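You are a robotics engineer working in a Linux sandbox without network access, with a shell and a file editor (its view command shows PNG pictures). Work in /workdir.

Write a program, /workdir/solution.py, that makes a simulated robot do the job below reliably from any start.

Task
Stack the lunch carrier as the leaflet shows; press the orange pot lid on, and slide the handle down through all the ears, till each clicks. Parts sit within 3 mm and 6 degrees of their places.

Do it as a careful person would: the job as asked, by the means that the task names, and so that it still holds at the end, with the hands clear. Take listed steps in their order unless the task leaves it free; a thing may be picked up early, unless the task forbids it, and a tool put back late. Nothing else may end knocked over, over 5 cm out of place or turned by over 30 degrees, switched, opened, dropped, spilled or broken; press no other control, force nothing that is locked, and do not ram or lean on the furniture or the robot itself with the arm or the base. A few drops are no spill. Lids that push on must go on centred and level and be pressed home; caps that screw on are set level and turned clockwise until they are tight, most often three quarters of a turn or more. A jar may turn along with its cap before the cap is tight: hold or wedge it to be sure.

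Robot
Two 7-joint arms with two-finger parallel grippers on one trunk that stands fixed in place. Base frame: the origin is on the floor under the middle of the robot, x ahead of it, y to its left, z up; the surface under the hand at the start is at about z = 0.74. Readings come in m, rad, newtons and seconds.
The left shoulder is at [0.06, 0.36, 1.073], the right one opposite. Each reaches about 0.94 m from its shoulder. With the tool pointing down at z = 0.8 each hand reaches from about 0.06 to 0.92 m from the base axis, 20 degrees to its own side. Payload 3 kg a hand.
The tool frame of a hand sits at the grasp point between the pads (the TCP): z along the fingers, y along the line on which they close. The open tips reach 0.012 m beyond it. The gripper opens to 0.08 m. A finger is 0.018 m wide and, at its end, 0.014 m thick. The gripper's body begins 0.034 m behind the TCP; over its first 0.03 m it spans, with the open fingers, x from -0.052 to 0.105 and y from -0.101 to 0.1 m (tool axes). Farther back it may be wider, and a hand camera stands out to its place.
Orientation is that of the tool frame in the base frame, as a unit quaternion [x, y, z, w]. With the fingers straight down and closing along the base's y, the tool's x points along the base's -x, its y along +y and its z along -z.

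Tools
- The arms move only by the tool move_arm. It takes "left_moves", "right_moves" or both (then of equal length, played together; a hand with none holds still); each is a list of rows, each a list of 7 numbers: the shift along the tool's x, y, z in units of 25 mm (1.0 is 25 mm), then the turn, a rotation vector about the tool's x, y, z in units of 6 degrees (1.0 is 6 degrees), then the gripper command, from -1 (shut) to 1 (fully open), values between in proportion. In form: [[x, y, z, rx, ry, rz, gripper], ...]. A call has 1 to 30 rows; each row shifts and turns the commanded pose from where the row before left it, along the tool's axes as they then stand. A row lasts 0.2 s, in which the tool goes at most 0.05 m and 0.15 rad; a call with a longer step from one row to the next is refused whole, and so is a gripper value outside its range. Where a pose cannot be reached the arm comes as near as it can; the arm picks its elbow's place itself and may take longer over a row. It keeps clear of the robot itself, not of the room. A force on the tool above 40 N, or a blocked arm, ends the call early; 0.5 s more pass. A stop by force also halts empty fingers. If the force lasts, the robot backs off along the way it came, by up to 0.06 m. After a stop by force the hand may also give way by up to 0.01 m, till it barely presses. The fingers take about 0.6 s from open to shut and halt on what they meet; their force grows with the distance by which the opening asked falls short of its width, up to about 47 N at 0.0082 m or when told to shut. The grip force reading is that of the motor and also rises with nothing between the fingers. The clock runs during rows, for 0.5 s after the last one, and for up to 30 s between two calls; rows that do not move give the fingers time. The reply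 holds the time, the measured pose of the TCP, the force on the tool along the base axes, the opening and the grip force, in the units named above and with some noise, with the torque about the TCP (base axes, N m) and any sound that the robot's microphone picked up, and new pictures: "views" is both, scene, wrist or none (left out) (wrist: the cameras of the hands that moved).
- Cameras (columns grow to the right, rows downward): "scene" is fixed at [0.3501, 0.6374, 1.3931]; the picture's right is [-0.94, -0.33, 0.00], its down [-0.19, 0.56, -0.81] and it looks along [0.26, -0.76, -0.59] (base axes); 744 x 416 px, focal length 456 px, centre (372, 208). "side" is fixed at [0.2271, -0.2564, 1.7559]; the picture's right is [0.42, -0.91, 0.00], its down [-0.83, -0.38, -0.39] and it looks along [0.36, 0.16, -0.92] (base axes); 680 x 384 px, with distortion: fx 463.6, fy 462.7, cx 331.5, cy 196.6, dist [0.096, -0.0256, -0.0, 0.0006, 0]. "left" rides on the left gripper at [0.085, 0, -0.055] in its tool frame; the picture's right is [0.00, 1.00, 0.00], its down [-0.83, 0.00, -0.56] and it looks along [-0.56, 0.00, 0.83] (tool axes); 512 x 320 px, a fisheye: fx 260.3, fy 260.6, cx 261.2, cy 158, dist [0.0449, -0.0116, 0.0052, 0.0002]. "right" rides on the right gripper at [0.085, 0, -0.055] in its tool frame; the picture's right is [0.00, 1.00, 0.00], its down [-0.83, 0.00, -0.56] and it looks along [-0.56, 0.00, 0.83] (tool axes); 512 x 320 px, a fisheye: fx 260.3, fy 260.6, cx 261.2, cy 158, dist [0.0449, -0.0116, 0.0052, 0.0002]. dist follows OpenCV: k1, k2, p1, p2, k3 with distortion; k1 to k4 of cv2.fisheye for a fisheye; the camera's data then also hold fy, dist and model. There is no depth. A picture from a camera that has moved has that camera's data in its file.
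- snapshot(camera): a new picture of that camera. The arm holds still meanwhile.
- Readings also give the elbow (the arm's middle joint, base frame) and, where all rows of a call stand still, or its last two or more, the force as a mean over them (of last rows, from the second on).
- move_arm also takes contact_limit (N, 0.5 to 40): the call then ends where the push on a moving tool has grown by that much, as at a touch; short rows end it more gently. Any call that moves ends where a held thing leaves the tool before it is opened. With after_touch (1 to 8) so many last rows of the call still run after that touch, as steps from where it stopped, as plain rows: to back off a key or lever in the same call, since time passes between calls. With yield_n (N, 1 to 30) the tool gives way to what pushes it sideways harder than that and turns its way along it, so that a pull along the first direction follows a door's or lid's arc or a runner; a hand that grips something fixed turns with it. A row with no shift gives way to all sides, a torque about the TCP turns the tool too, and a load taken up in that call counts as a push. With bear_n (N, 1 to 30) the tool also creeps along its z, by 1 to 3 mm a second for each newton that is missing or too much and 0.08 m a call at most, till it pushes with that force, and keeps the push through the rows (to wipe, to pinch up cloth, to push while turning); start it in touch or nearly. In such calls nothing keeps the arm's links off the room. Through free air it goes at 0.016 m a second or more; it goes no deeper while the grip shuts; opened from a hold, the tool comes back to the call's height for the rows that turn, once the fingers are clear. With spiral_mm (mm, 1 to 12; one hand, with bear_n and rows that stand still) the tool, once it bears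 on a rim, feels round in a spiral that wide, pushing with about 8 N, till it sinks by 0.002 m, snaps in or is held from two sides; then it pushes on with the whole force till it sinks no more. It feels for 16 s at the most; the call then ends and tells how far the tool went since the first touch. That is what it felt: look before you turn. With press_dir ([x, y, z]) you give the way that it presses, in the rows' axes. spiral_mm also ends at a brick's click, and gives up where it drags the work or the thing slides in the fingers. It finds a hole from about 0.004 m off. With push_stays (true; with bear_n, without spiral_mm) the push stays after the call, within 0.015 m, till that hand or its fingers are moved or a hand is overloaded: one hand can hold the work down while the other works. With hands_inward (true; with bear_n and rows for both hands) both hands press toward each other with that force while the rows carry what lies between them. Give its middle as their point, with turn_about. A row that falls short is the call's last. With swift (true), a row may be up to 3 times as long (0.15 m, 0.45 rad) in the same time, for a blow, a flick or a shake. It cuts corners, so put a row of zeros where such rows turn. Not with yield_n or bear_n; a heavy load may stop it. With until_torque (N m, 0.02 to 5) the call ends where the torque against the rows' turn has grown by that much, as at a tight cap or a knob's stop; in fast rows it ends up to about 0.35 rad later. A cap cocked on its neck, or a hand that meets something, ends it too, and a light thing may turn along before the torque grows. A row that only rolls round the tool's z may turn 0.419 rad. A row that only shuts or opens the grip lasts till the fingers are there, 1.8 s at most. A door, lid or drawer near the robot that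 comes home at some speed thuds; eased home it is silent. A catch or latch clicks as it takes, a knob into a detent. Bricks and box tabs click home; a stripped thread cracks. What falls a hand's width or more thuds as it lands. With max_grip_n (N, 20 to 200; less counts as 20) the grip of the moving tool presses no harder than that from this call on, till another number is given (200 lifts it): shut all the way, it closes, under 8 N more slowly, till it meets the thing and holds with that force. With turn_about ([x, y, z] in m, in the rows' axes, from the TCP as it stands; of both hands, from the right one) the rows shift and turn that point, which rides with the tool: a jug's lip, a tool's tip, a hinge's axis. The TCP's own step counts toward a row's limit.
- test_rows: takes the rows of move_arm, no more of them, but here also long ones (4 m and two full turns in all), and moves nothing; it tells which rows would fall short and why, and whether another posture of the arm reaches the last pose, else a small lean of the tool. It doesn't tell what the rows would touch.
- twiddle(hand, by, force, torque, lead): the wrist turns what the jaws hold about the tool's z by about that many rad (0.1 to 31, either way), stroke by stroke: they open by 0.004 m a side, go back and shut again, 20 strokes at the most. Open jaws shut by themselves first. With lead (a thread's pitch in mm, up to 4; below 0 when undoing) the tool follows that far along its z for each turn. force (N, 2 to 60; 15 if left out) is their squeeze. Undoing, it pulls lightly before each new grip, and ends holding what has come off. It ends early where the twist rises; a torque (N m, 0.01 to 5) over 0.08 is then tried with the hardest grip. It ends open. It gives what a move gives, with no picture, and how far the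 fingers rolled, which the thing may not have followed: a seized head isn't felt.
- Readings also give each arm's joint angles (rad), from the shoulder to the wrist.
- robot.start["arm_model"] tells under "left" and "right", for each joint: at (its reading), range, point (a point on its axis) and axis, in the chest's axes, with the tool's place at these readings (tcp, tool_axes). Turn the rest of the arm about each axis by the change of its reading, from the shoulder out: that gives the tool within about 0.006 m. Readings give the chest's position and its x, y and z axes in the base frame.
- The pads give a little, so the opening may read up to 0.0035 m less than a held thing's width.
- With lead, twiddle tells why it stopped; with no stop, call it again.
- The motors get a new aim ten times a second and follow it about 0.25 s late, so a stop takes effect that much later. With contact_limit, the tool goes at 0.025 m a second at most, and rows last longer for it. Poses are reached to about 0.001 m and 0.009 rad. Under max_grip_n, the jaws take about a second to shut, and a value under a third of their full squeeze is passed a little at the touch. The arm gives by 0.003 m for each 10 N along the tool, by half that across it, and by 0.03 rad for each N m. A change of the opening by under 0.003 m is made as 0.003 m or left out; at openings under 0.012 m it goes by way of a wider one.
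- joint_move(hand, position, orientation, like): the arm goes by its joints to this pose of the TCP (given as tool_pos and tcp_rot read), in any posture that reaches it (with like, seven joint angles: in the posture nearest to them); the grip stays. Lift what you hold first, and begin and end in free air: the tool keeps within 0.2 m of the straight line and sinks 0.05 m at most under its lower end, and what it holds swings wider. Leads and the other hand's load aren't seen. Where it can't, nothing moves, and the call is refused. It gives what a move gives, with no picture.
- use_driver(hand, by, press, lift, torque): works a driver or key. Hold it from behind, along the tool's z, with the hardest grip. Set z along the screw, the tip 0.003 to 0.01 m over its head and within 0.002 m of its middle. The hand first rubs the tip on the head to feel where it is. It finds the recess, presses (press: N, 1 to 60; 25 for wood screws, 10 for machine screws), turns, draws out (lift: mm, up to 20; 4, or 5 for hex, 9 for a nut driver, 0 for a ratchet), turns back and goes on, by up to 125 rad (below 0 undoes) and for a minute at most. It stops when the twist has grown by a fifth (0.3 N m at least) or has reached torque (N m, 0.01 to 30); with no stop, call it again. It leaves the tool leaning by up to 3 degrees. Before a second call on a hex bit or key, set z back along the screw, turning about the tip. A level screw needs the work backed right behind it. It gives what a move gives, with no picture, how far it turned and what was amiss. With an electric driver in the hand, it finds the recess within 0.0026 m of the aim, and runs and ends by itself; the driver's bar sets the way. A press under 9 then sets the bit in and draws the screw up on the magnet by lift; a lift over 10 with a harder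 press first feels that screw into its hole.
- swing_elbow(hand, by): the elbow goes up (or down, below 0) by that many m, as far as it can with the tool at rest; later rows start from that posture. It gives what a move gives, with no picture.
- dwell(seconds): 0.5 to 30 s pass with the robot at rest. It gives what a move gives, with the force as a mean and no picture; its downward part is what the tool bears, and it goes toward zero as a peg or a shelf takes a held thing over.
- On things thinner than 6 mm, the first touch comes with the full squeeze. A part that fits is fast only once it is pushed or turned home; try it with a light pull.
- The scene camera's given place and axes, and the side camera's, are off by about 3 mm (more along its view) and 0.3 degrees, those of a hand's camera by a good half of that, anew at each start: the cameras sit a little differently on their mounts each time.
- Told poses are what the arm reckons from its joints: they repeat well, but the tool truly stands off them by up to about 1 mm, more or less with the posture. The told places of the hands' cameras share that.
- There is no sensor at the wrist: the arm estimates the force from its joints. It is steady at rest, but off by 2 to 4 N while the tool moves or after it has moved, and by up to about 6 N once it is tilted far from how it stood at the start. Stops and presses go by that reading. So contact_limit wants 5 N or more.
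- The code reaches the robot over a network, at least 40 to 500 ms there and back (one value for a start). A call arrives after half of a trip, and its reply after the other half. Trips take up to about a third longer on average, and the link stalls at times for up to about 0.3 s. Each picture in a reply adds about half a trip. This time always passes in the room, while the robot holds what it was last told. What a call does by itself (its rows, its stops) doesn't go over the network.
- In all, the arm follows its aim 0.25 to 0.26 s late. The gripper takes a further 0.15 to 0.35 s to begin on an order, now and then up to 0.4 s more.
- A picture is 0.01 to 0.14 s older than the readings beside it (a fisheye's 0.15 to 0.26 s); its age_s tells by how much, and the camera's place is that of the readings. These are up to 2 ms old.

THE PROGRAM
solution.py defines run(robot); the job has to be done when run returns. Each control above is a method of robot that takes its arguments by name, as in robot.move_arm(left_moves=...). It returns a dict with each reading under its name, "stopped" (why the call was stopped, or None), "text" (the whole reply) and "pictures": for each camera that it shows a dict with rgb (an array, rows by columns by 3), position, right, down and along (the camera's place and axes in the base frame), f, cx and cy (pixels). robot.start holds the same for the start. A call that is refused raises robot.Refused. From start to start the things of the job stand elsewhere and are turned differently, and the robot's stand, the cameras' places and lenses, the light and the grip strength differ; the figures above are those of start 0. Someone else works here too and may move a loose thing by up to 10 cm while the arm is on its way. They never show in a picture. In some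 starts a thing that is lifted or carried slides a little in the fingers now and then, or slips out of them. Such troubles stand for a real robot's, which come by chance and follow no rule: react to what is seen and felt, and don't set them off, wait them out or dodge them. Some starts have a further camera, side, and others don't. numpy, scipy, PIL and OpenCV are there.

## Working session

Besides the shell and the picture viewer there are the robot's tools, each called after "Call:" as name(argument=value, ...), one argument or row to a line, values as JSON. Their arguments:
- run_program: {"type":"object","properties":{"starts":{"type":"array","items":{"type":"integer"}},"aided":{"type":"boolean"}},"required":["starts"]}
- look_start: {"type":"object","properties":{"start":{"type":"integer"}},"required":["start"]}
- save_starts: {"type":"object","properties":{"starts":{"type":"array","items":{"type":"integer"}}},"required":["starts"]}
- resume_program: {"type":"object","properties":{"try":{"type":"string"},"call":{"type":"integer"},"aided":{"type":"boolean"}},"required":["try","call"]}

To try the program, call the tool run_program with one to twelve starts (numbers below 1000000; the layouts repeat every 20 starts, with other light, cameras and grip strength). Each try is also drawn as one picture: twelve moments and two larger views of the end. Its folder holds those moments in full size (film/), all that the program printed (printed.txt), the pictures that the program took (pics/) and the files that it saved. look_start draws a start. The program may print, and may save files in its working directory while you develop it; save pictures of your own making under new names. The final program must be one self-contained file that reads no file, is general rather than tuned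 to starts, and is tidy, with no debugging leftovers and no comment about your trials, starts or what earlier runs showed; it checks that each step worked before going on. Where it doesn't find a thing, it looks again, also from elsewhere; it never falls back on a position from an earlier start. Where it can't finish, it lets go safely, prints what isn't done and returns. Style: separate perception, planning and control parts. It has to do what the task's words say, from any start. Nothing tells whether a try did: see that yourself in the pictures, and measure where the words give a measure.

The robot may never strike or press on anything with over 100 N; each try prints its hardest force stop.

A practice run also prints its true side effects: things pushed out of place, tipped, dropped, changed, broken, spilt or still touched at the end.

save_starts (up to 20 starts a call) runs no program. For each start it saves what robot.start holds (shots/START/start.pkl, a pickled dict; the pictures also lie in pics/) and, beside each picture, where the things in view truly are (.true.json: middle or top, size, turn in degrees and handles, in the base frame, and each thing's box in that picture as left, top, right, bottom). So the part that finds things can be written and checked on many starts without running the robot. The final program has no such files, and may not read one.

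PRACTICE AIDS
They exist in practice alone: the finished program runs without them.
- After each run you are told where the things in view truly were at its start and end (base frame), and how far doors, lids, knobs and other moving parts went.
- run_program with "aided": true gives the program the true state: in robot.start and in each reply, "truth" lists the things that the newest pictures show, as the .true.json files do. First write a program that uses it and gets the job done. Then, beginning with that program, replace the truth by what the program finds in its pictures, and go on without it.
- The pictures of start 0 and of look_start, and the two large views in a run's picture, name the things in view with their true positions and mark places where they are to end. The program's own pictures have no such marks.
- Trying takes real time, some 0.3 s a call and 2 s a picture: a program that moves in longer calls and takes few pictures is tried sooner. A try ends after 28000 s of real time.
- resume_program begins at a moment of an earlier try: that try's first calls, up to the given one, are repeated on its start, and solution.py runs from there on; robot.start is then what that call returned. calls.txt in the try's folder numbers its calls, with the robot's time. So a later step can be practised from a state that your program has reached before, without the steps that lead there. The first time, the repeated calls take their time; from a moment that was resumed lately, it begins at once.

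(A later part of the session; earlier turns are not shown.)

```bash
cd /workdir && ./build.sh && wc -l src/*.py hooks.py && cat src/10_head.py src/20_shapes.py src/30_view.py
```

```text
  103 src/10_head.py
  260 src/20_shapes.py
  203 src/30_view.py
  161 src/40_find.py
  116 src/45_scene.py
  198 src/50_plan.py
  114 src/60_hand.py
  299 src/70_job.py
   49 hooks.py
 1503 total
"""Stacks the lunch carrier in the leaflet's order and slides its handle home.

The file has four parts: geometry and the shapes of the parts, perception (hand
cameras), planning (reach, grasps, free spots) and control (hands and steps).
Poses are 4x4 matrices in the base frame; units are m, rad and N.
"""
import re
from collections import namedtuple

import cv2
import numpy as np
from scipy.spatial.transform import Rotation


# =============================================================================
# Geometry
# =============================================================================

X, Y, Z = np.eye(3)
deg = np.radians


def frame(position=(0, 0, 0), rotation=None):
    pose = np.eye(4)
    pose[:3, 3] = position
    if rotation is not None:
        pose[:3, :3] = rotation
    return pose


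def shift(x=0.0, y=0.0, z=0.0):
    return frame((x, y, z))


def turn(axis, angle=1.0):
    return frame(rotation=Rotation.from_rotvec(np.multiply(axis, angle)).as_matrix())


def inverse(pose):
    return frame(-pose[:3, :3].T @ pose[:3, 3], pose[:3, :3].T)


def apply(pose, points):
    return np.asarray(points) @ pose[:3, :3].T + pose[:3, 3]


def rotvec(pose):
    return Rotation.from_matrix(pose[:3, :3]).as_rotvec()


def nudged(pose, twist):
    """The pose shifted by twist[:3] and turned about its origin by twist[3:], in its own axes."""
    return pose @ shift(*twist[:3]) @ turn(twist[3:])


def twist_between(a, b):
    step = inverse(a) @ b
    return np.r_[step[:3, 3], rotvec(step)]


def raised(pose, height):
    return shift(z=height) @ pose


def at_height(pose, height):
    return raised(pose, height - pose[2, 3])


def upright(position, yaw=0.0):
    return frame(position) @ turn(Z, yaw)


def pointing_down(position, yaw=0.0):
    """A tool pose with the fingers down; at yaw 0 the hand's camera looks ahead."""
    return upright(position, yaw) @ turn(Y, np.pi)


def yaw_of(pose):
    """The heading of a part or tool, taken from its y axis."""
    return np.arctan2(-pose[0, 1], pose[1, 1])


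def tilt_of(pose):
    return np.arccos(np.clip(pose[2, 2], -1, 1))


def wrap(angle, period=2 * np.pi):
    return (angle + period / 2) % period - period / 2


def flat_distance(a, b):
    return float(np.linalg.norm(a[:2, 3] - b[:2, 3]))


def radial(angles):
    return np.stack([np.cos(angles), np.sin(angles), np.zeros_like(angles)], -1)


def box_corners(low, high):
    return np.array([[x, y, z] for x in (low[0], high[0]) for y in (low[1], high[1])
                     for z in (low[2], high[2])])


# =============================================================================
# The parts: their measures and the edges that they show to a camera
# =============================================================================

# Colour weights: the weighted sum of R, G and B is high on a surface of that colour.
RED = np.array([1.0, -1.0, 0.0])
GREEN = np.array([-1.0, 1.0, 0.0])
YELLOW = np.array([0.35, 0.35, -0.7])
ORANGE = np.array([0.7, 0.0, -0.7])
LIGHT = np.array([0.25, 0.25, 0.15])
DARK = -2 * LIGHT
STEEL = np.zeros(3)  # mirrors its surroundings: any change of colour counts as its edge


def edge_points(points, along, inward, colour):
    """Rows of 12 numbers: a point, the edge's direction, the way to the coloured side, its colour."""
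    return np.hstack([np.broadcast_to(a, np.shape(points)) for a in (points, along, inward, colour)])


def line_edge(start, end, inward, colour, spacing=0.003):
    start, end = np.asarray(start, float), np.asarray(end, float)
    length = np.linalg.norm(end - start)
    count = max(2, int(length / spacing))
    steps = (np.arange(count) + 0.5) / count
    return edge_points(start + steps[:, None] * (end - start), (end - start) / length, inward, colour)


def circle_edge(eye, radius, height, colour, side="all", coloured_outside=False):
    """A circle round the z axis, or the arc of it that is "near" to or "far" from the eye."""
    out = radial(np.linspace(0, 2 * np.pi, int(40 + 1200 * radius), endpoint=False))
    if side != "all":
        out = out[(out @ eye > radius) == (side == "near")]
    return edge_points(radius * out + height * Z, np.cross(Z, out), out if coloured_outside else -out, colour)


def cylinder_outline(eye, radius, low, high, colour, with_foot=True):
    edges = [circle_edge(eye, radius, high, colour, "far")]
    if with_foot:
        edges.append(circle_edge(eye, radius, low, colour, "near"))
    distance = np.hypot(eye[0], eye[1])
    if distance > 1.1 * radius and high - low > 0.008:
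        for sign in (-1, 1):
            out = radial(np.arctan2(eye[1], eye[0]) + sign * np.arccos(radius / distance))
            edges.append(line_edge(radius * out + low * Z, radius * out + high * Z, -out, colour, 0.004))
    return np.vstack(edges)


def box_edges(eye, low, high, colour, axes=(0, 1, 2), spacing=0.004, rounding=0.0):
    """The edges of a box along the given axes: its outline, and of steel also the creases."""
    low, high = np.add(low, rounding), np.subtract(high, rounding)
    edges = [np.zeros((0, 12))]
    for axis in axes:
        a, b = (axis + 1) % 3, (axis + 2) % 3
        for end_a, sign_a in ((low, -1), (high, 1)):
            for end_b, sign_b in ((low, -1), (high, 1)):
                faces_seen = int(sign_a * (eye[a] - end_a[a]) > 0) + int(sign_b * (eye[b] - end_b[b]) > 0)
                if faces_seen == 1 or (faces_seen == 2 and not colour.any()):
                    start, end, inward = low.copy(), high.copy(), np.zeros(3)
                    start[[a, b]] = end[[a, b]] = end_a[a], end_b[b]
                    inward[[a, b]] = -sign_a, -sign_b
                    aside = np.cross(end - start, eye - start)
                    bulge = -rounding * np.sign(aside @ inward) * aside / np.linalg.norm(aside)
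                    edges.append(line_edge(start + bulge, end + bulge, inward, colour, spacing))
    return np.vstack(edges)


Patch = namedtuple("Patch", "hue points normals")  # spots of one hue on a part or beside it
Cylinder = namedtuple("Cylinder", "radius low high")


def ring_patch(hue, radius, height, facing=0, count=12):
    """Spots on a circle, on a face that looks up (facing 0), outward (1) or inward (-1)."""
    out = radial(np.linspace(0, 2 * np.pi, count, endpoint=False))
    return Patch(hue, radius * out + height * Z, facing * out if facing else np.tile(Z, (count, 1)))


def row_patch(hue, start, end, count=9):
    """Spots on a line, on a face that looks along y."""
    return Patch(hue, np.linspace(start, end, count), np.tile(Y, (count, 1)))


def hidden_by(cylinder, eye, points):
    """Which sight lines from the eye to the points cross the wall or the floor of a cylinder."""
    ray = points - eye
    a = np.maximum((ray[:, :2] ** 2).sum(1), 1e-12)
    b = ray[:, :2] @ eye[:2]
    square = b * b - a * (eye[:2] @ eye[:2] - cylinder.radius ** 2)
    hidden = np.zeros(len(points), bool)
    for sign in (-1, 1):
        t = (-b + sign * np.sqrt(np.maximum(square, 0))) / a
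        z = eye[2] + t * ray[:, 2]
        hidden |= (square > 0) & (t > 0) & (t < 0.985) & (z > cylinder.low) & (z < cylinder.high)
    t = (cylinder.low - eye[2]) / np.where(abs(ray[:, 2]) > 1e-9, ray[:, 2], 1e-9)
    on_floor = np.linalg.norm(eye[:2] + t[:, None] * ray[:, :2], axis=1) < cylinder.radius
    return hidden | (on_floor & (t > 0) & (t < 0.985))


def flower_edges(radius, height, colour):
    """The petals' rims of the flowers that stand every 45 degrees between a tin's ears."""
    centre, petal, rim = (a.ravel() for a in np.meshgrid(deg([45, 90, 135, 225, 270, 315]),
                                                        deg(np.arange(0, 360, 60)), deg([-50, -17, 17, 50])))
    spot = 0.0058 * radial(petal) + 0.0034 * radial(petal + rim)
    out = radial(centre + spot[:, 0] / radius)
    away = np.cos(petal + rim)[:, None] * np.cross(Z, out) + np.sin(petal + rim)[:, None] * Z
    return edge_points(radius * out + (height + spot[:, 1:2]) * Z, np.cross(out, away), -away, colour)


class RoundPart:
    """A part that is round about its z axis, with its origin in the middle of its foot."""

    has_ears = False
    clearness = 0.9  # the share of its edges that a good picture shows

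    def __init__(self, name, hue, colour):
        self.name, self.hue, self.colour = name, hue, colour

    def __repr__(self):
        return self.name

    def edges(self, eye):
        return self.outline(eye)


class Tin(RoundPart):
    """A tin, with its ears on its x axis."""

    radius, height, inner_radius, foot = 0.055, 0.054, 0.0524, 0.008
    ear_reach, ear_half_width, ear_low, ear_high = 0.0705, 0.0127, 0.0255, 0.0415
    solids = [Cylinder(radius, foot, height)]
    has_ears = True

    def __init__(self, name, hue, colour):
        super().__init__(name, hue, colour)
        self.clearness = 0.85 if hue == "cream" else 0.72
        self.flowers = flower_edges(self.radius, 0.031, -LIGHT if hue == "cream" else LIGHT)
        self.patches = [ring_patch(hue, self.radius, 0.013, 1), ring_patch(hue, self.radius, 0.047, 1),
                        ring_patch("cream", self.inner_radius, 0.047, -1), ring_patch("board", 0.064, 0, 1)]

    def outline(self, eye):
        rim_side = "near" if self.hue == "cream" else "all"
        return np.vstack([cylinder_outline(eye, self.radius, self.foot, self.height, self.colour),
                          circle_edge(eye, self.inner_radius, self.height, self.colour, rim_side, True)])

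    def flowers_seen(self, eye):
        sight = eye - self.flowers[:, :3]
        facing = (sight[:, :2] * self.flowers[:, :2]).sum(1) / self.radius
        return self.flowers[facing > 0.12 * np.linalg.norm(sight, axis=1)]

    def edges(self, eye):
        return np.vstack([self.outline(eye), self.flowers_seen(eye)])

    def marks(self, eye):
        """The edges that tell how the tin is turned: those of its flowers and ears."""
        ears = []
        for sign in (-1, 1):
            near, far = sorted((sign * self.radius, sign * self.ear_reach))
            low, high = (near, -self.ear_half_width, self.ear_low), (far, self.ear_half_width, self.ear_high)
            ears.append(box_edges(eye, low, high, STEEL))
        ears = np.vstack(ears)
        clear_of_wall = abs(ears[:, 0]) > self.radius + 0.0015
        behind = hidden_by(Cylinder(self.radius + 0.001, 0, self.height), eye, ears[:, :3])
        return np.vstack([ears[clear_of_wall & ~behind], self.flowers_seen(eye)])


class InnerLid(RoundPart):
    radius, height, thickness, knob_radius = 0.0515, 0.019, 0.0028, 0.0105
    solids = [Cylinder(radius, 0, thickness), Cylinder(knob_radius, thickness, height)]
    patches = [ring_patch("yellow", 0.045, thickness), ring_patch("yellow", 0.025, thickness),
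               ring_patch("board", 0.059, 0)]

    def outline(self, eye):
        return cylinder_outline(eye, self.radius, 0, self.thickness, self.colour)


class TopLid(RoundPart):
    radius, height, foot, brim, knob_radius, knob_low = 0.055, 0.033, 0.0068, 0.008, 0.0107, 0.0164
    solids = [Cylinder(radius, foot, brim), Cylinder(knob_radius, knob_low, height)]
    patches = [ring_patch("cream", 0.047, brim), ring_patch("cream", 0.030, 0.012),
               ring_patch("dark", 0.004, 0.028, count=4), ring_patch("board", 0.064, 0)]

    def outline(self, eye):
        return np.vstack([cylinder_outline(eye, self.radius, self.foot, self.brim, self.colour),
                          cylinder_outline(eye, self.knob_radius, self.knob_low, self.height - 0.0028, DARK)])


class Pot(RoundPart):
    radius, height, inner_radius = 0.019, 0.0275, 0.0167
    solids = [Cylinder(radius, 0, height)]
    patches = [ring_patch("cream", radius, 0.014, 1), ring_patch("sambal", 0.005, 0.021, count=4),
               ring_patch("board", 0.027, 0, 1)]

    def outline(self, eye):
        return np.vstack([cylinder_outline(eye, self.radius, 0, self.height, self.colour),
                          circle_edge(eye, self.inner_radius, self.height, -RED, "near", True)])

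    def rim(self, eye):
        """The edges that still show when the pot stands in the shade of a tin."""
        return np.vstack([circle_edge(eye, self.radius, self.height, self.colour),
                          circle_edge(eye, self.inner_radius, self.height, -RED, "near", True)])


class PotLid(RoundPart):
    radius, height = 0.0213, 0.0115
    solids = [Cylinder(radius, 0, height)]
    patches = [ring_patch("orange", 0.016, height), ring_patch("board", 0.034, 0)]

    def outline(self, eye):
        return cylinder_outline(eye, self.radius, 0, self.height, self.colour)


class Handle:
    """The strap handle. Origin: the middle of its grip; x along the grip, the legs along -z."""

    name, has_ears, solids, clearness = "handle", False, [], 0.62
    half_span, strap, half_width, leg_length = 0.0625, 0.003, 0.007, 0.192
    grip, rounding = np.array([0.0385, 0.0075, 0.009]), 0.0015  # half measures, and the radius of its corners
    patches = [row_patch("dark", (-0.033, 0.005, 0), (0.033, 0.005, 0)),
               row_patch("strip", (half_span, 0.002, -0.02), (half_span, 0.002, -0.18)),
               row_patch("strip", (-half_span, 0.002, -0.02), (-half_span, 0.002, -0.18)),
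               row_patch("board", (0, -0.0075, -0.03), (0, -0.0075, -0.18))]

    def __repr__(self):
        return self.name

    def edges(self, eye):
        edges = [box_edges(eye, -self.grip, self.grip, DARK, spacing=0.002, rounding=self.rounding)]
        half = self.strap / 2
        for sign in (-1, 1):
            x = sign * self.half_span
            edges.append(box_edges(eye, (x - half, -self.half_width, 0.010 - self.leg_length),
                                   (x + half, self.half_width, -half), STEEL, axes=[2], spacing=0.005))
            near, far = sorted((sign * self.grip[0], x))
            edges.append(box_edges(eye, (near, -self.half_width, -half), (far, self.half_width, half),
                                   STEEL, axes=[0]))
        return np.vstack(edges)

    outline = edges


CREAM_TIN = Tin("cream tin", "cream", LIGHT)
GREEN_TIN = Tin("green tin", "green", GREEN)
RED_TIN = Tin("red tin", "red", RED)
INNER_LID = InnerLid("yellow inner lid", "yellow", YELLOW)
TOP_LID = TopLid("cream top lid", "cream", LIGHT)
POT = Pot("sambal pot", "cream", LIGHT)
POT_LID = PotLid("orange pot lid", "orange", ORANGE)
HANDLE = Handle()
PARTS = [CREAM_TIN, GREEN_TIN, INNER_LID, RED_TIN, POT, POT_LID, TOP_LID, HANDLE]



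# What each part rests on; how high its foot lies over that part's foot once it is seated,
# and when it first meets the rim that takes it.
Seat = namedtuple("Seat", "support height entry")
SEATS = {GREEN_TIN: Seat(CREAM_TIN, 0.048, 0.054),
         INNER_LID: Seat(GREEN_TIN, 0.027, 0.054),
         RED_TIN: Seat(GREEN_TIN, 0.048, 0.054),
         POT: Seat(RED_TIN, 0.0063, 0.018),
         POT_LID: Seat(POT, 0.0213, 0.0275),
         TOP_LID: Seat(RED_TIN, 0.048, 0.054)}
# =============================================================================
# Perception
# =============================================================================

def gripper_blocks(opening):
    """Corners (tool frame) of convex blocks that cover the gripper as its own camera sees it."""
    blocks = [box_corners((-0.02, y, -0.045), (0.02, y + 0.02, -0.034)) for y in np.arange(-0.1, 0.09, 0.02)]
    for sign in (-1, 1):
        place = shift(y=sign * opening / 2) @ np.diag([1, sign, 1, 1])
        pad = box_corners((-0.0095, -0.0005, -0.007), (0.0095, 0.0155, 0.0125))
        bend = box_corners((-0.011, 0.008, -0.008), (0.011, 0.016, -0.006))
        root = box_corners((-0.011, 0.012, -0.036), (0.011, 0.028, -0.022))
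        blocks += [apply(place, pad), apply(place, np.vstack([bend, root]))]
    return blocks


def finger_edges(opening):
    """The edges of the white fingers (tool frame) on the side that faces the camera."""
    edges = []
    for sign in (-1, 1):
        for start, end, inward in (((0.0148, -0.004), (0.0148, 0.008), -Y), ((0.0092, -0.004), (0.0092, 0.008), Y),
                                   ((0.0105, 0.0097), (0.0135, 0.0097), -Z),
                                   ((0.0170, -0.0067), (0.0266, -0.0205), -Y)):
            ends = [(0.009, sign * (opening / 2 + out), z) for out, z in (start, end)]
            edges.append(line_edge(*ends, inward * [1, sign, 1], LIGHT, 0.0007))
    return np.vstack(edges)


def camera_pose(picture):
    u, _, vt = np.linalg.svd(np.array([picture["right"], picture["down"], picture["along"]], float).T)
    return frame(picture["position"], u @ vt)


class View:
    """A picture of a hand camera.

    `in_tool` is the camera's told pose in the tool frame, `mount` the correction of that pose,
    which all pictures of one camera share.
    """

    def __init__(self, picture, tool_position, in_tool, mount, opening):
        self.rgb = cv2.GaussianBlur(np.asarray(picture["rgb"], np.float32), (0, 0), 0.7)
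        self.tool = frame(tool_position, (camera_pose(picture) @ inverse(in_tool))[:3, :3])
        self.told = self.tool @ in_tool
        self.focal = np.array([picture["f"], picture.get("fy", picture["f"])])
        self.centre = np.array([picture["cx"], picture["cy"]])
        self.distortion = np.array(picture.get("dist", np.zeros(4)), float)[:4]
        self.opening, self.mount = opening, mount
        self.load = []  # what the hand holds in this picture, with its pose
        self._free = None

    @property
    def pose(self):
        return nudged(self.told, self.mount)

    def pixels(self, points):
        local = apply(inverse(self.pose), points)
        off_axis = np.hypot(local[..., 0], local[..., 1]) + 1e-12
        angle = np.arctan2(off_axis, local[..., 2])
        bent = angle * np.polyval([*self.distortion[::-1], 1], angle ** 2)
        return local[..., :2] * (bent / off_axis)[..., None] * self.focal + self.centre

    def sample(self, pixels):
        """The picture's colours at a 2D array of positions between its pixels."""
        pixels = pixels.astype(np.float32)
        return cv2.remap(self.rgb, pixels[..., 0], pixels[..., 1], cv2.INTER_LINEAR)

    def nearest(self, points):
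        """The rows and columns of the pixels that are nearest to the points' images."""
        pixels = np.clip(self.pixels(points).round(), 0, np.array(self.rgb.shape[1::-1]) - 1).astype(int)
        return pixels[..., 1], pixels[..., 0]

    @property
    def free(self):
        """True where the picture shows the room, False on the gripper and at the border."""
        if self._free is None:
            mask = np.ones(self.rgb.shape[:2], np.uint8)
            for block in gripper_blocks(self.opening):
                fine = (block[:, None] + np.linspace(0, 1, 9)[:, None, None, None] * (block - block[:, None]))
                outline = np.clip(self.pixels(apply(self.tool, fine.reshape(-1, 3))), -2000, 2000)
                cv2.fillConvexPoly(mask, cv2.convexHull(outline.round().astype(np.int32)), 0)
            mask = cv2.erode(mask, np.ones((7, 7), np.uint8), borderType=cv2.BORDER_CONSTANT, borderValue=0)
            self._free = mask.astype(bool)
        return self._free

    def shows(self, points, others=()):
        """Which points are in the picture and hidden neither by the gripper nor by other parts."""
        seen = self.free[self.nearest(points)]
        eye = self.pose[:3, 3]
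        for part, pose in [*others, *self.load]:
            into = inverse(pose)
            for solid in part.solids:
                padded = Cylinder(solid.radius + 0.001, solid.low, solid.high)
                seen &= ~hidden_by(padded, apply(into, eye), apply(into, points))
        return seen


def edge_profiles(view, edges, pose, offsets):
    """The strength of each model edge in the picture, at offsets (px) across it.

    Also gives how far each point would move across its edge (px) for each metre it is shifted.
    """
    points = apply(pose, edges[:, :3])
    pixels = view.pixels(points)
    slopes = np.stack([view.pixels(points + 1e-5 * axis) - pixels for axis in np.eye(3)], -1) / 1e-5
    along = np.einsum("nij,nj->ni", slopes, edges[:, 3:6] @ pose[:3, :3].T)
    inward = np.einsum("nij,nj->ni", slopes, edges[:, 6:9] @ pose[:3, :3].T)
    along /= np.linalg.norm(along, axis=1, keepdims=True) + 1e-9
    across = along[:, ::-1] * [1, -1]
    across *= np.where((across * inward).sum(1) < 0, -1, 1)[:, None]
    line = pixels[:, None] + offsets[None, :, None] * across[:, None]
    change = sum(view.sample(line + 0.75 * across[:, None] + k * along[:, None])
                 - view.sample(line - 0.75 * across[:, None] + k * along[:, None]) for k in (-1, 0, 1)) / 4.5
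    colour = edges[:, 9:12]
    strength = np.where(colour.any(1)[:, None], np.einsum("nkc,nc->nk", change, colour),
                        np.linalg.norm(change, axis=2) / 1.7)
    return strength, np.einsum("ni,nij->nj", across, slopes)


EDGE_LEVEL = 2.0  # grey levels per pixel at which an edge counts half


def match_edges(view, edges, pose, reach):
    """For each model edge point: the offset (px) of the picture's edge, a weight, and the slope."""
    offsets = np.arange(-reach - 0.5, reach + 0.51, 0.5)
    strength, slopes = edge_profiles(view, edges, pose, offsets)
    before, middle, after = strength[:, :-2], strength[:, 1:-1], strength[:, 2:]
    peaks = np.where((middle > before) & (middle >= after), np.maximum(middle, 0), 0)
    best = (np.sqrt(peaks) * np.exp(-0.5 * (offsets[1:-1] / reach) ** 2)).argmax(1)
    before, middle, after, peak = (a[np.arange(len(best)), best] for a in (before, middle, after, peaks))
    fine = 0.25 * (after - before) / np.maximum(2 * middle - before - after, 1e-6)
    return offsets[1:-1][best] + np.clip(fine, -0.25, 0.25), peak ** 2 / (peak ** 2 + EDGE_LEVEL ** 2), slopes


def twist_rows(pose, points, slopes):
    """How the points move across their edges when they ride with a twist of the pose."""
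    local = slopes @ pose[:3, :3]
    return np.hstack([local, np.cross(apply(inverse(pose), points), local)])


class Track:
    """A shape that is being fitted to pictures, held loosely (by `spread`) at its expected pose."""

    def __init__(self, edges_of, pose, views, spread, others=(), behind_gripper=True):
        self.edges_of, self.expected, self.pose, self.views = edges_of, pose, pose, views
        self.spread, self.others, self.behind_gripper = np.asarray(spread, float), others, behind_gripper
        self.support = self.share = 0.0

    def visible_edges(self, view, pose):
        edges = self.edges_of(apply(inverse(pose), view.pose[:3, 3]))
        if not self.behind_gripper:
            return edges, 1.0
        seen = view.shows(apply(pose, edges[:, :3]), self.others)
        return edges[seen], seen.mean() if len(seen) else 0.0

    def measure(self, reach):
        """Offsets, weights and their slopes by the shape's and by the camera's twist."""
        found, self.share = [np.zeros((0, 14))], 0.0
        for view in self.views:
            edges, share = self.visible_edges(view, self.pose)
            self.share = max(self.share, share)
            if len(edges) > 3:
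                offsets, weights, slopes = match_edges(view, edges, self.pose, reach)
                points = apply(self.pose, edges[:, :3])
                found.append(np.column_stack([offsets, weights, twist_rows(self.pose, points, slopes),
                                              -twist_rows(view.pose, points, slopes)]))
        found = np.vstack(found)
        self.support = float(np.mean(found[:, 1] * (abs(found[:, 0]) < 1.2))) if len(found) else 0.0
        return found


MOUNT_SPREAD = np.array([0.002] * 3 + [0.004] * 3)


def fit(tracks, reaches=(8, 5, 3, 2), mount=None):
    """Moves the tracks (and the camera's mount, if given) until their edges lie on the pictures'."""
    size = 6 * len(tracks) + 6
    for reach in reaches:
        data, blocks = [], []
        for index, track in enumerate(tracks):
            data.append(track.measure(reach))
            block = np.zeros((len(data[-1]), size))
            block[:, 6 * index:6 * index + 6] = data[-1][:, 2:8]
            if mount is not None:
                block[:, -6:] = data[-1][:, 8:]
            blocks.append(block)
        (offsets, weights), rows = np.vstack(data)[:, :2].T, np.vstack(blocks)
        stiffness = np.concatenate([t.spread for t in tracks] + [MOUNT_SPREAD]) ** -2
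        strayed = np.concatenate([twist_between(t.expected, t.pose) for t in tracks]
                                 + [np.zeros(6) if mount is None else mount])
        step = np.zeros(size)
        for scale in np.geomspace(reach, max(0.5, reach / 5), 5):
            robust = weights / (1 + ((offsets - rows @ step) / scale) ** 2) ** 2
            step = np.linalg.solve(rows.T @ (rows * robust[:, None]) + np.diag(stiffness),
                                   rows.T @ (robust * offsets) - stiffness * strayed)
        for index, track in enumerate(tracks):
            track.pose = nudged(track.pose, step[6 * index:6 * index + 6])
        if mount is not None:
            mount += step[-6:]
    for track in tracks:
        track.measure(2)
```

```bash
cd /workdir && cat src/40_find.py src/45_scene.py
```

```text
def calibrate(views):
    """Corrects the mount of the views' camera so that the fingers show where they are."""
    tracks = [Track(lambda eye, view=view: finger_edges(view.opening), view.tool, [view], np.full(6, 1e-6),
                    behind_gripper=False) for view in views]
    fit(tracks, (14, 10, 6, 3, 2), views[0].mount)
    return min(track.support for track in tracks)


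# Ranges of log(R/G), log(G/B) and log brightness, each taken against the colour of the board.
HUES = {"board": ((-0.10, -0.10, -1.2), (0.10, 0.12, 0.5)),
        "cream": ((0.01, 0.06, -0.5), (0.26, 0.32, 3)),
        "green": ((-3, 0.15, -1.5), (-0.3, 3, 3)),
        "yellow": ((0.05, 0.8, -0.3), (0.5, 6, 3)),
        "red": ((0.65, -0.4, -1.2), (4, 0.3, 3)),
        "sambal": ((0.6, 0.05, -0.6), (2, 0.9, 3)),
        "orange": ((0.45, 0.6, 0.0), (1.0, 3, 3)),
        "dark": ((-0.2, -0.2, -4), (0.2, 0.2, -0.38))}

WORK_GRID = np.mgrid[0.28:0.96:0.005, -0.72:0.56:0.005].transpose(1, 2, 0)
WORK_AREA = WORK_GRID.reshape(-1, 2)
WORK_MIDDLE = np.mgrid[0.50:0.70:0.005, -0.50:0.15:0.005].transpose(1, 2, 0).reshape(-1, 2)


def colour_measures(rgb):
    logs = np.log(rgb + 1.0)
    return np.stack([logs[..., 0] - logs[..., 1], logs[..., 1] - logs[..., 2], logs.max(-1)], -1)


def hue_maps(view, level):
    """For each hue, and for narrow strips, a map of where the picture shows it.

    The board is the commonest colour in the middle of the work area.
    """
    points = np.column_stack([WORK_MIDDLE, np.full(len(WORK_MIDDLE), level)])
    colours = view.rgb[view.nearest(points[view.shows(points)])]
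    measures = colour_measures(colours)
    tint = np.median(measures[:, :2], axis=0)
    for width in (0.2, 0.1, 0.06):
        alike = np.linalg.norm(measures[:, :2] - tint, axis=1) < width
        tint = np.median(measures[alike, :2], axis=0) if alike.any() else tint
    board = np.median(colours[alike] if alike.any() else colours, axis=0)
    measures = colour_measures((view.rgb + 1) * 100 / (board + 1) - 1) - [0, 0, np.log(100)]
    maps = {hue: ((measures > low) & (measures < high)).all(-1) for hue, (low, high) in HUES.items()}
    maps["cream"] &= ~maps["dark"]
    maps["board"] &= ~maps["cream"]
    brightness = np.clip(60 * measures[..., 2] + 128, 0, 255).astype(np.uint8)
    maps["strip"] = cv2.dilate(cv2.absdiff(brightness, cv2.medianBlur(brightness, 21)), np.ones((3, 3))) > 12
    return maps


def patch_share(patch, poses, views, maps):
    """For each of many poses of a part: the share of the patch's visible spots that show its hue."""
    turns = poses[:, :3, :3].transpose(0, 2, 1)
    points, normals = patch.points @ turns + poses[:, None, :3, 3], patch.normals @ turns
    hits, count = np.zeros(len(poses)), np.zeros(len(poses))
    for view, hues in zip(views, maps):
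        sight, pixels = view.pose[:3, 3] - points, view.nearest(points)
        seen = view.free[pixels] & ((sight * normals).sum(-1) > 0.2 * np.linalg.norm(sight, axis=-1))
        hits += (seen & hues[patch.hue][pixels]).sum(1)
        count += seen.sum(1)
    return hits / (count + 1)


def lying(part, position, yaw=0.0):
    """The pose of a part that rests on a level surface at this position."""
    if part is HANDLE:
        return upright(np.add(position, (0, 0, HANDLE.grip[1])), yaw) @ turn(X, np.pi / 2)
    return upright(position, yaw)


def loose_spread(part, place=0.02, height=0.0005, tilt=0.001, yaw=0.2):
    """How far a part that lies about may be off its expected pose, in the part's own axes."""
    if part is HANDLE:
        return np.array([place, height, place, tilt, yaw, tilt])
    return np.array([place, place, height, tilt, tilt, yaw])


def likely_poses(part, views, maps, level, others):
    """The best few poses of the part by its colours, each with its match from 0 to 1."""
    places = np.column_stack([WORK_AREA, np.full(len(WORK_AREA), level)])
    for other, pose in others:
        if other is not HANDLE:
            places = places[np.linalg.norm(places[:, :2] - pose[:2, 3], axis=1) > other.radius]
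    yaws = [0.0]
    if part is HANDLE:
        darkness = np.mean([hues["dark"][view.nearest(places + 0.012 * Z)] for view, hues in zip(views, maps)], 0)
        places, yaws = places[darkness > 0.3], deg(np.arange(0, 360, 3))
    found = []
    for yaw in yaws:
        poses, match = np.tile(lying(part, (0, 0, 0), yaw), (len(places), 1, 1)), np.ones(len(places))
        poses[:, :3, 3] += places
        for patch in part.patches:
            share = patch_share(patch, poses, views, maps)
            poses, match = poses[share > 0.15], (match * share)[share > 0.15]
        found += zip(poses, match ** (1 / len(part.patches)))
    best = []
    for pose, match in sorted(found, key=lambda pair: -pair[1]):
        if len(best) < 8 and all(flat_distance(pose, other) > 0.02 for other, _ in best):
            best.append((pose, match))
    return best


def turned_right(tin, pose, views, others):
    """The tin's pose, turned about its axis to where its ears and flowers show best."""
    def evidence(turned):
        track, strengths = Track(tin.marks, turned, views, None, others), [np.zeros(1)]
        for view in views:
            edges = track.visible_edges(view, turned)[0]
            if len(edges):
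                strengths.append(edge_profiles(view, edges, turned, np.array([-0.7, 0, 0.7]))[0].max(1))
        strengths = np.concatenate(strengths)
        return np.mean(strengths / (abs(strengths) + 3 * EDGE_LEVEL))

    return max((pose @ turn(Z, angle) for angle in deg(np.arange(-90, 90, 2))), key=evidence)


def search(part, views, maps, level, others, level_spread):
    """Looks all over the work area for a part that rests at this level. Gives its pose, or None."""
    best, best_score = None, 0.33
    for pose, match in likely_poses(part, views, maps, level, others):
        spread = loose_spread(part, height=level_spread, tilt=0.1 if part is TOP_LID else 0.01)
        track = Track(part.outline, pose, views, spread, others)
        fit([track], (10, 8, 5, 3, 2))
        if match * track.support / part.clearness > best_score:
            best, best_score = track.pose, match * track.support / part.clearness
    return turned_right(part, best, views, others) if best is not None and part.has_ears else best


def board_outline(views, maps, level, parts):
    """The corners of the board: of the patch of its colour on and round which the parts stand."""
    points = np.column_stack([WORK_AREA, np.full(len(WORK_AREA), level)])
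    votes = sum(view.shows(points, parts) * (2 * hues["board"][view.nearest(points)] - 1)
                for view, hues in zip(views, maps))
    middles = cv2.convexHull(np.float32([pose[:2, 3] for _, pose in parts]))
    inside = np.array([cv2.pointPolygonTest(middles, tuple(spot), True) for spot in WORK_AREA])
    cells = ((votes > 0) & (inside > -0.14)).reshape(WORK_GRID.shape[:2]).astype(np.uint8)
    labels = cv2.connectedComponents(cv2.morphologyEx(cells, cv2.MORPH_OPEN, np.ones((4, 4))))[1].ravel()
    on_board = np.isin(labels, labels[(inside > 0.01) & (labels > 0)])
    return cv2.convexHull(np.vstack([np.float32(WORK_AREA[on_board]), middles[:, 0]]))


def refit(part, poses, views, spread, others):
    """Fits a part to the pictures, starting from each of the poses in turn until one fits well."""
    best = None
    for pose in poses:
        track = Track(part.outline, pose, views, spread, others)
        fit([track], (12, 8, 5, 3))
        track.edges_of = part.edges
        fit([track], (6, 3, 2, 1.5))
        if best is None or track.support > best.support:
            best = track
        if best.support > 0.85 * part.clearness:
            break
    return best


def is_sound(track, part):
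    """Whether enough of the part's edges are in view and were found."""
    return track.share > 0.2 and track.support > 0.6 * part.clearness


class Scene:
    """What is known of the parts: where each one is, and which of them are in the stack."""

    SEARCH_ORDER = [INNER_LID, TOP_LID, GREEN_TIN, RED_TIN, POT_LID, CREAM_TIN, POT, HANDLE]

    def __init__(self):
        self.poses, self.stack, self.levels, self.board = {}, [CREAM_TIN], [], None

    @property
    def level(self):
        """The height of the board; until it is measured, a little over that of the table."""
        return float(np.median(self.levels)) if self.levels else 0.75

    def others(self, *parts):
        return [(part, pose) for part, pose in self.poses.items() if part not in parts]

    def loose(self):
        return [part for part in self.SEARCH_ORDER if part not in self.stack or self.stack == [part]]

    def survey(self, views):
        """Finds the stack and all loose parts in pictures from above. Gives the parts that it misses."""
        maps = [hue_maps(view, self.level) for view in views]
        if len(self.stack) > 1 and not self.find_stack(views, maps):
            return [CREAM_TIN]
        for part in self.loose():
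            self.poses.pop(part, None)
        for part in self.loose():
            pose = search(part, views, maps, self.level, self.others(), 0.003 if self.levels else 0.01)
            if pose is not None:
                self.poses[part] = pose
        feet = [pose[2, 3] for part, pose in self.poses.items() if part.has_ears or part is INNER_LID]
        if feet and not self.levels:
            self.levels.append(np.median(feet))
        missing = [part for part in self.loose() if part not in self.poses]
        if self.board is None and not missing:
            self.board = board_outline(views, maps, self.level, self.others())
        return missing

    def find_stack(self, views, maps):
        """Finds the top of the stack, and takes the rest of it along if it has been shifted."""
        top = [part for part in self.stack if part.has_ears or part is TOP_LID][-1]
        before = self.poses[top]
        track = refit(top, [before], views, loose_spread(top, height=0.002), self.others(top))
        if is_sound(track, top) and flat_distance(track.pose, before) < 0.006:
            return True
        now = search(top, views, maps, before[2, 3], [], 0.002)
        if now is None:
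            return False
        turned = wrap(yaw_of(now) - yaw_of(before), np.pi) if top.has_ears else 0.0
        motion = upright([*now[:2, 3], 0], turned) @ shift(*-before[:2, 3])
        for part in self.stack:
            self.poses[part] = motion @ self.poses[part]
        return True

    def measure_loose(self, part, view):
        """Measures a loose part in a close picture. False if it is not near where it was."""
        tilt = 0.1 if part is TOP_LID or tilt_of(self.poses[part]) > deg(2) and part is not HANDLE else 0.005
        spread, others = loose_spread(part, height=0.002, tilt=tilt), self.others(part)
        start = self.poses[part]
        if tilt < 0.1:
            start = lying(part, [*start[:2, 3], self.level], yaw_of(start @ turn(X, -np.pi / 2) if part is HANDLE else start))
        track = refit(part, [start], [view], spread, others)
        if is_sound(track, part) and part.has_ears:
            track = refit(part, [turned_right(part, track.pose, [view], others)], [view], spread, others)
        if not is_sound(track, part):
            return False
        self.poses[part] = track.pose
        if part.has_ears and tilt < 0.1:
            self.levels.append(track.pose[2, 3])
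        return True

    def top_tin(self):
        return [part for part in self.stack if part.has_ears][-1]

    def measure_stack(self, views):
        """Measures the stack by its top tin, and the open pot if it shows. False if the tin is not there."""
        tin = self.top_tin()
        before = self.poses[tin]
        spread = loose_spread(tin, place=0.004, height=0.0003, tilt=0.001, yaw=0.05)
        track = refit(tin, [upright(before[:3, 3], yaw_of(before))], views, spread, self.others(tin))
        if not is_sound(track, tin):
            return False
        for part in self.stack:
            self.poses[part] = shift(*(track.pose - before)[:2, 3]) @ self.poses[part]
        self.poses[tin] = at_height(track.pose, before[2, 3])
        if self.stack[-1] is POT:
            track = Track(POT.rim, self.poses[POT], views, spread / 2, self.others(POT))
            fit([track], (6, 4, 2, 1.5))
            if track.share > 0.7 and is_sound(track, POT):
                self.poses[POT] = at_height(track.pose, self.poses[POT][2, 3])
        return True

    def measure_placed(self, part, pose, view):
        """The pose of a part that was let go near this pose, however it has settled, or None."""
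        if part in (INNER_LID, POT, POT_LID):
            track = Track(POT.rim if part is POT else part.outline, pose, [view], loose_spread(POT, 0.001, 0.0003, 0.01), self.others(part))
            fit([track], (5, 3, 2, 1.5))
            log("     inner", part, track.support, track.share, tw(twist_between(pose, track.pose)))
            return track.pose if track.support > 0.35 else None
        spread = np.array([0.005, 0.005, 0.004, 0.05, 0.05, 0.05])
        track = refit(part, [pose, raised(pose, 0.005)], [view], spread, self.others(part))
        return track.pose if is_sound(track, part) else None


def held_pose(part, expected, view, others):
    """The pose of a held part in the tool frame, or None if the picture does not show it near there."""
    slides = [shift(z=0.004), shift(z=0.008), turn(Y, deg(7)), turn(Y, deg(-7))]
    poses = [view.tool @ slide @ expected for slide in [np.eye(4)] + slides]
    tilt = 0.03 if part is HANDLE or part.radius > 0.04 else 0.01
    track = refit(part, poses, [view], [0.002, 0.002, 0.002, tilt, tilt, 0.03], others)
    if not is_sound(track, part):
        return None
    view.load = [(part, track.pose)]
    return inverse(view.tool) @ track.pose
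```

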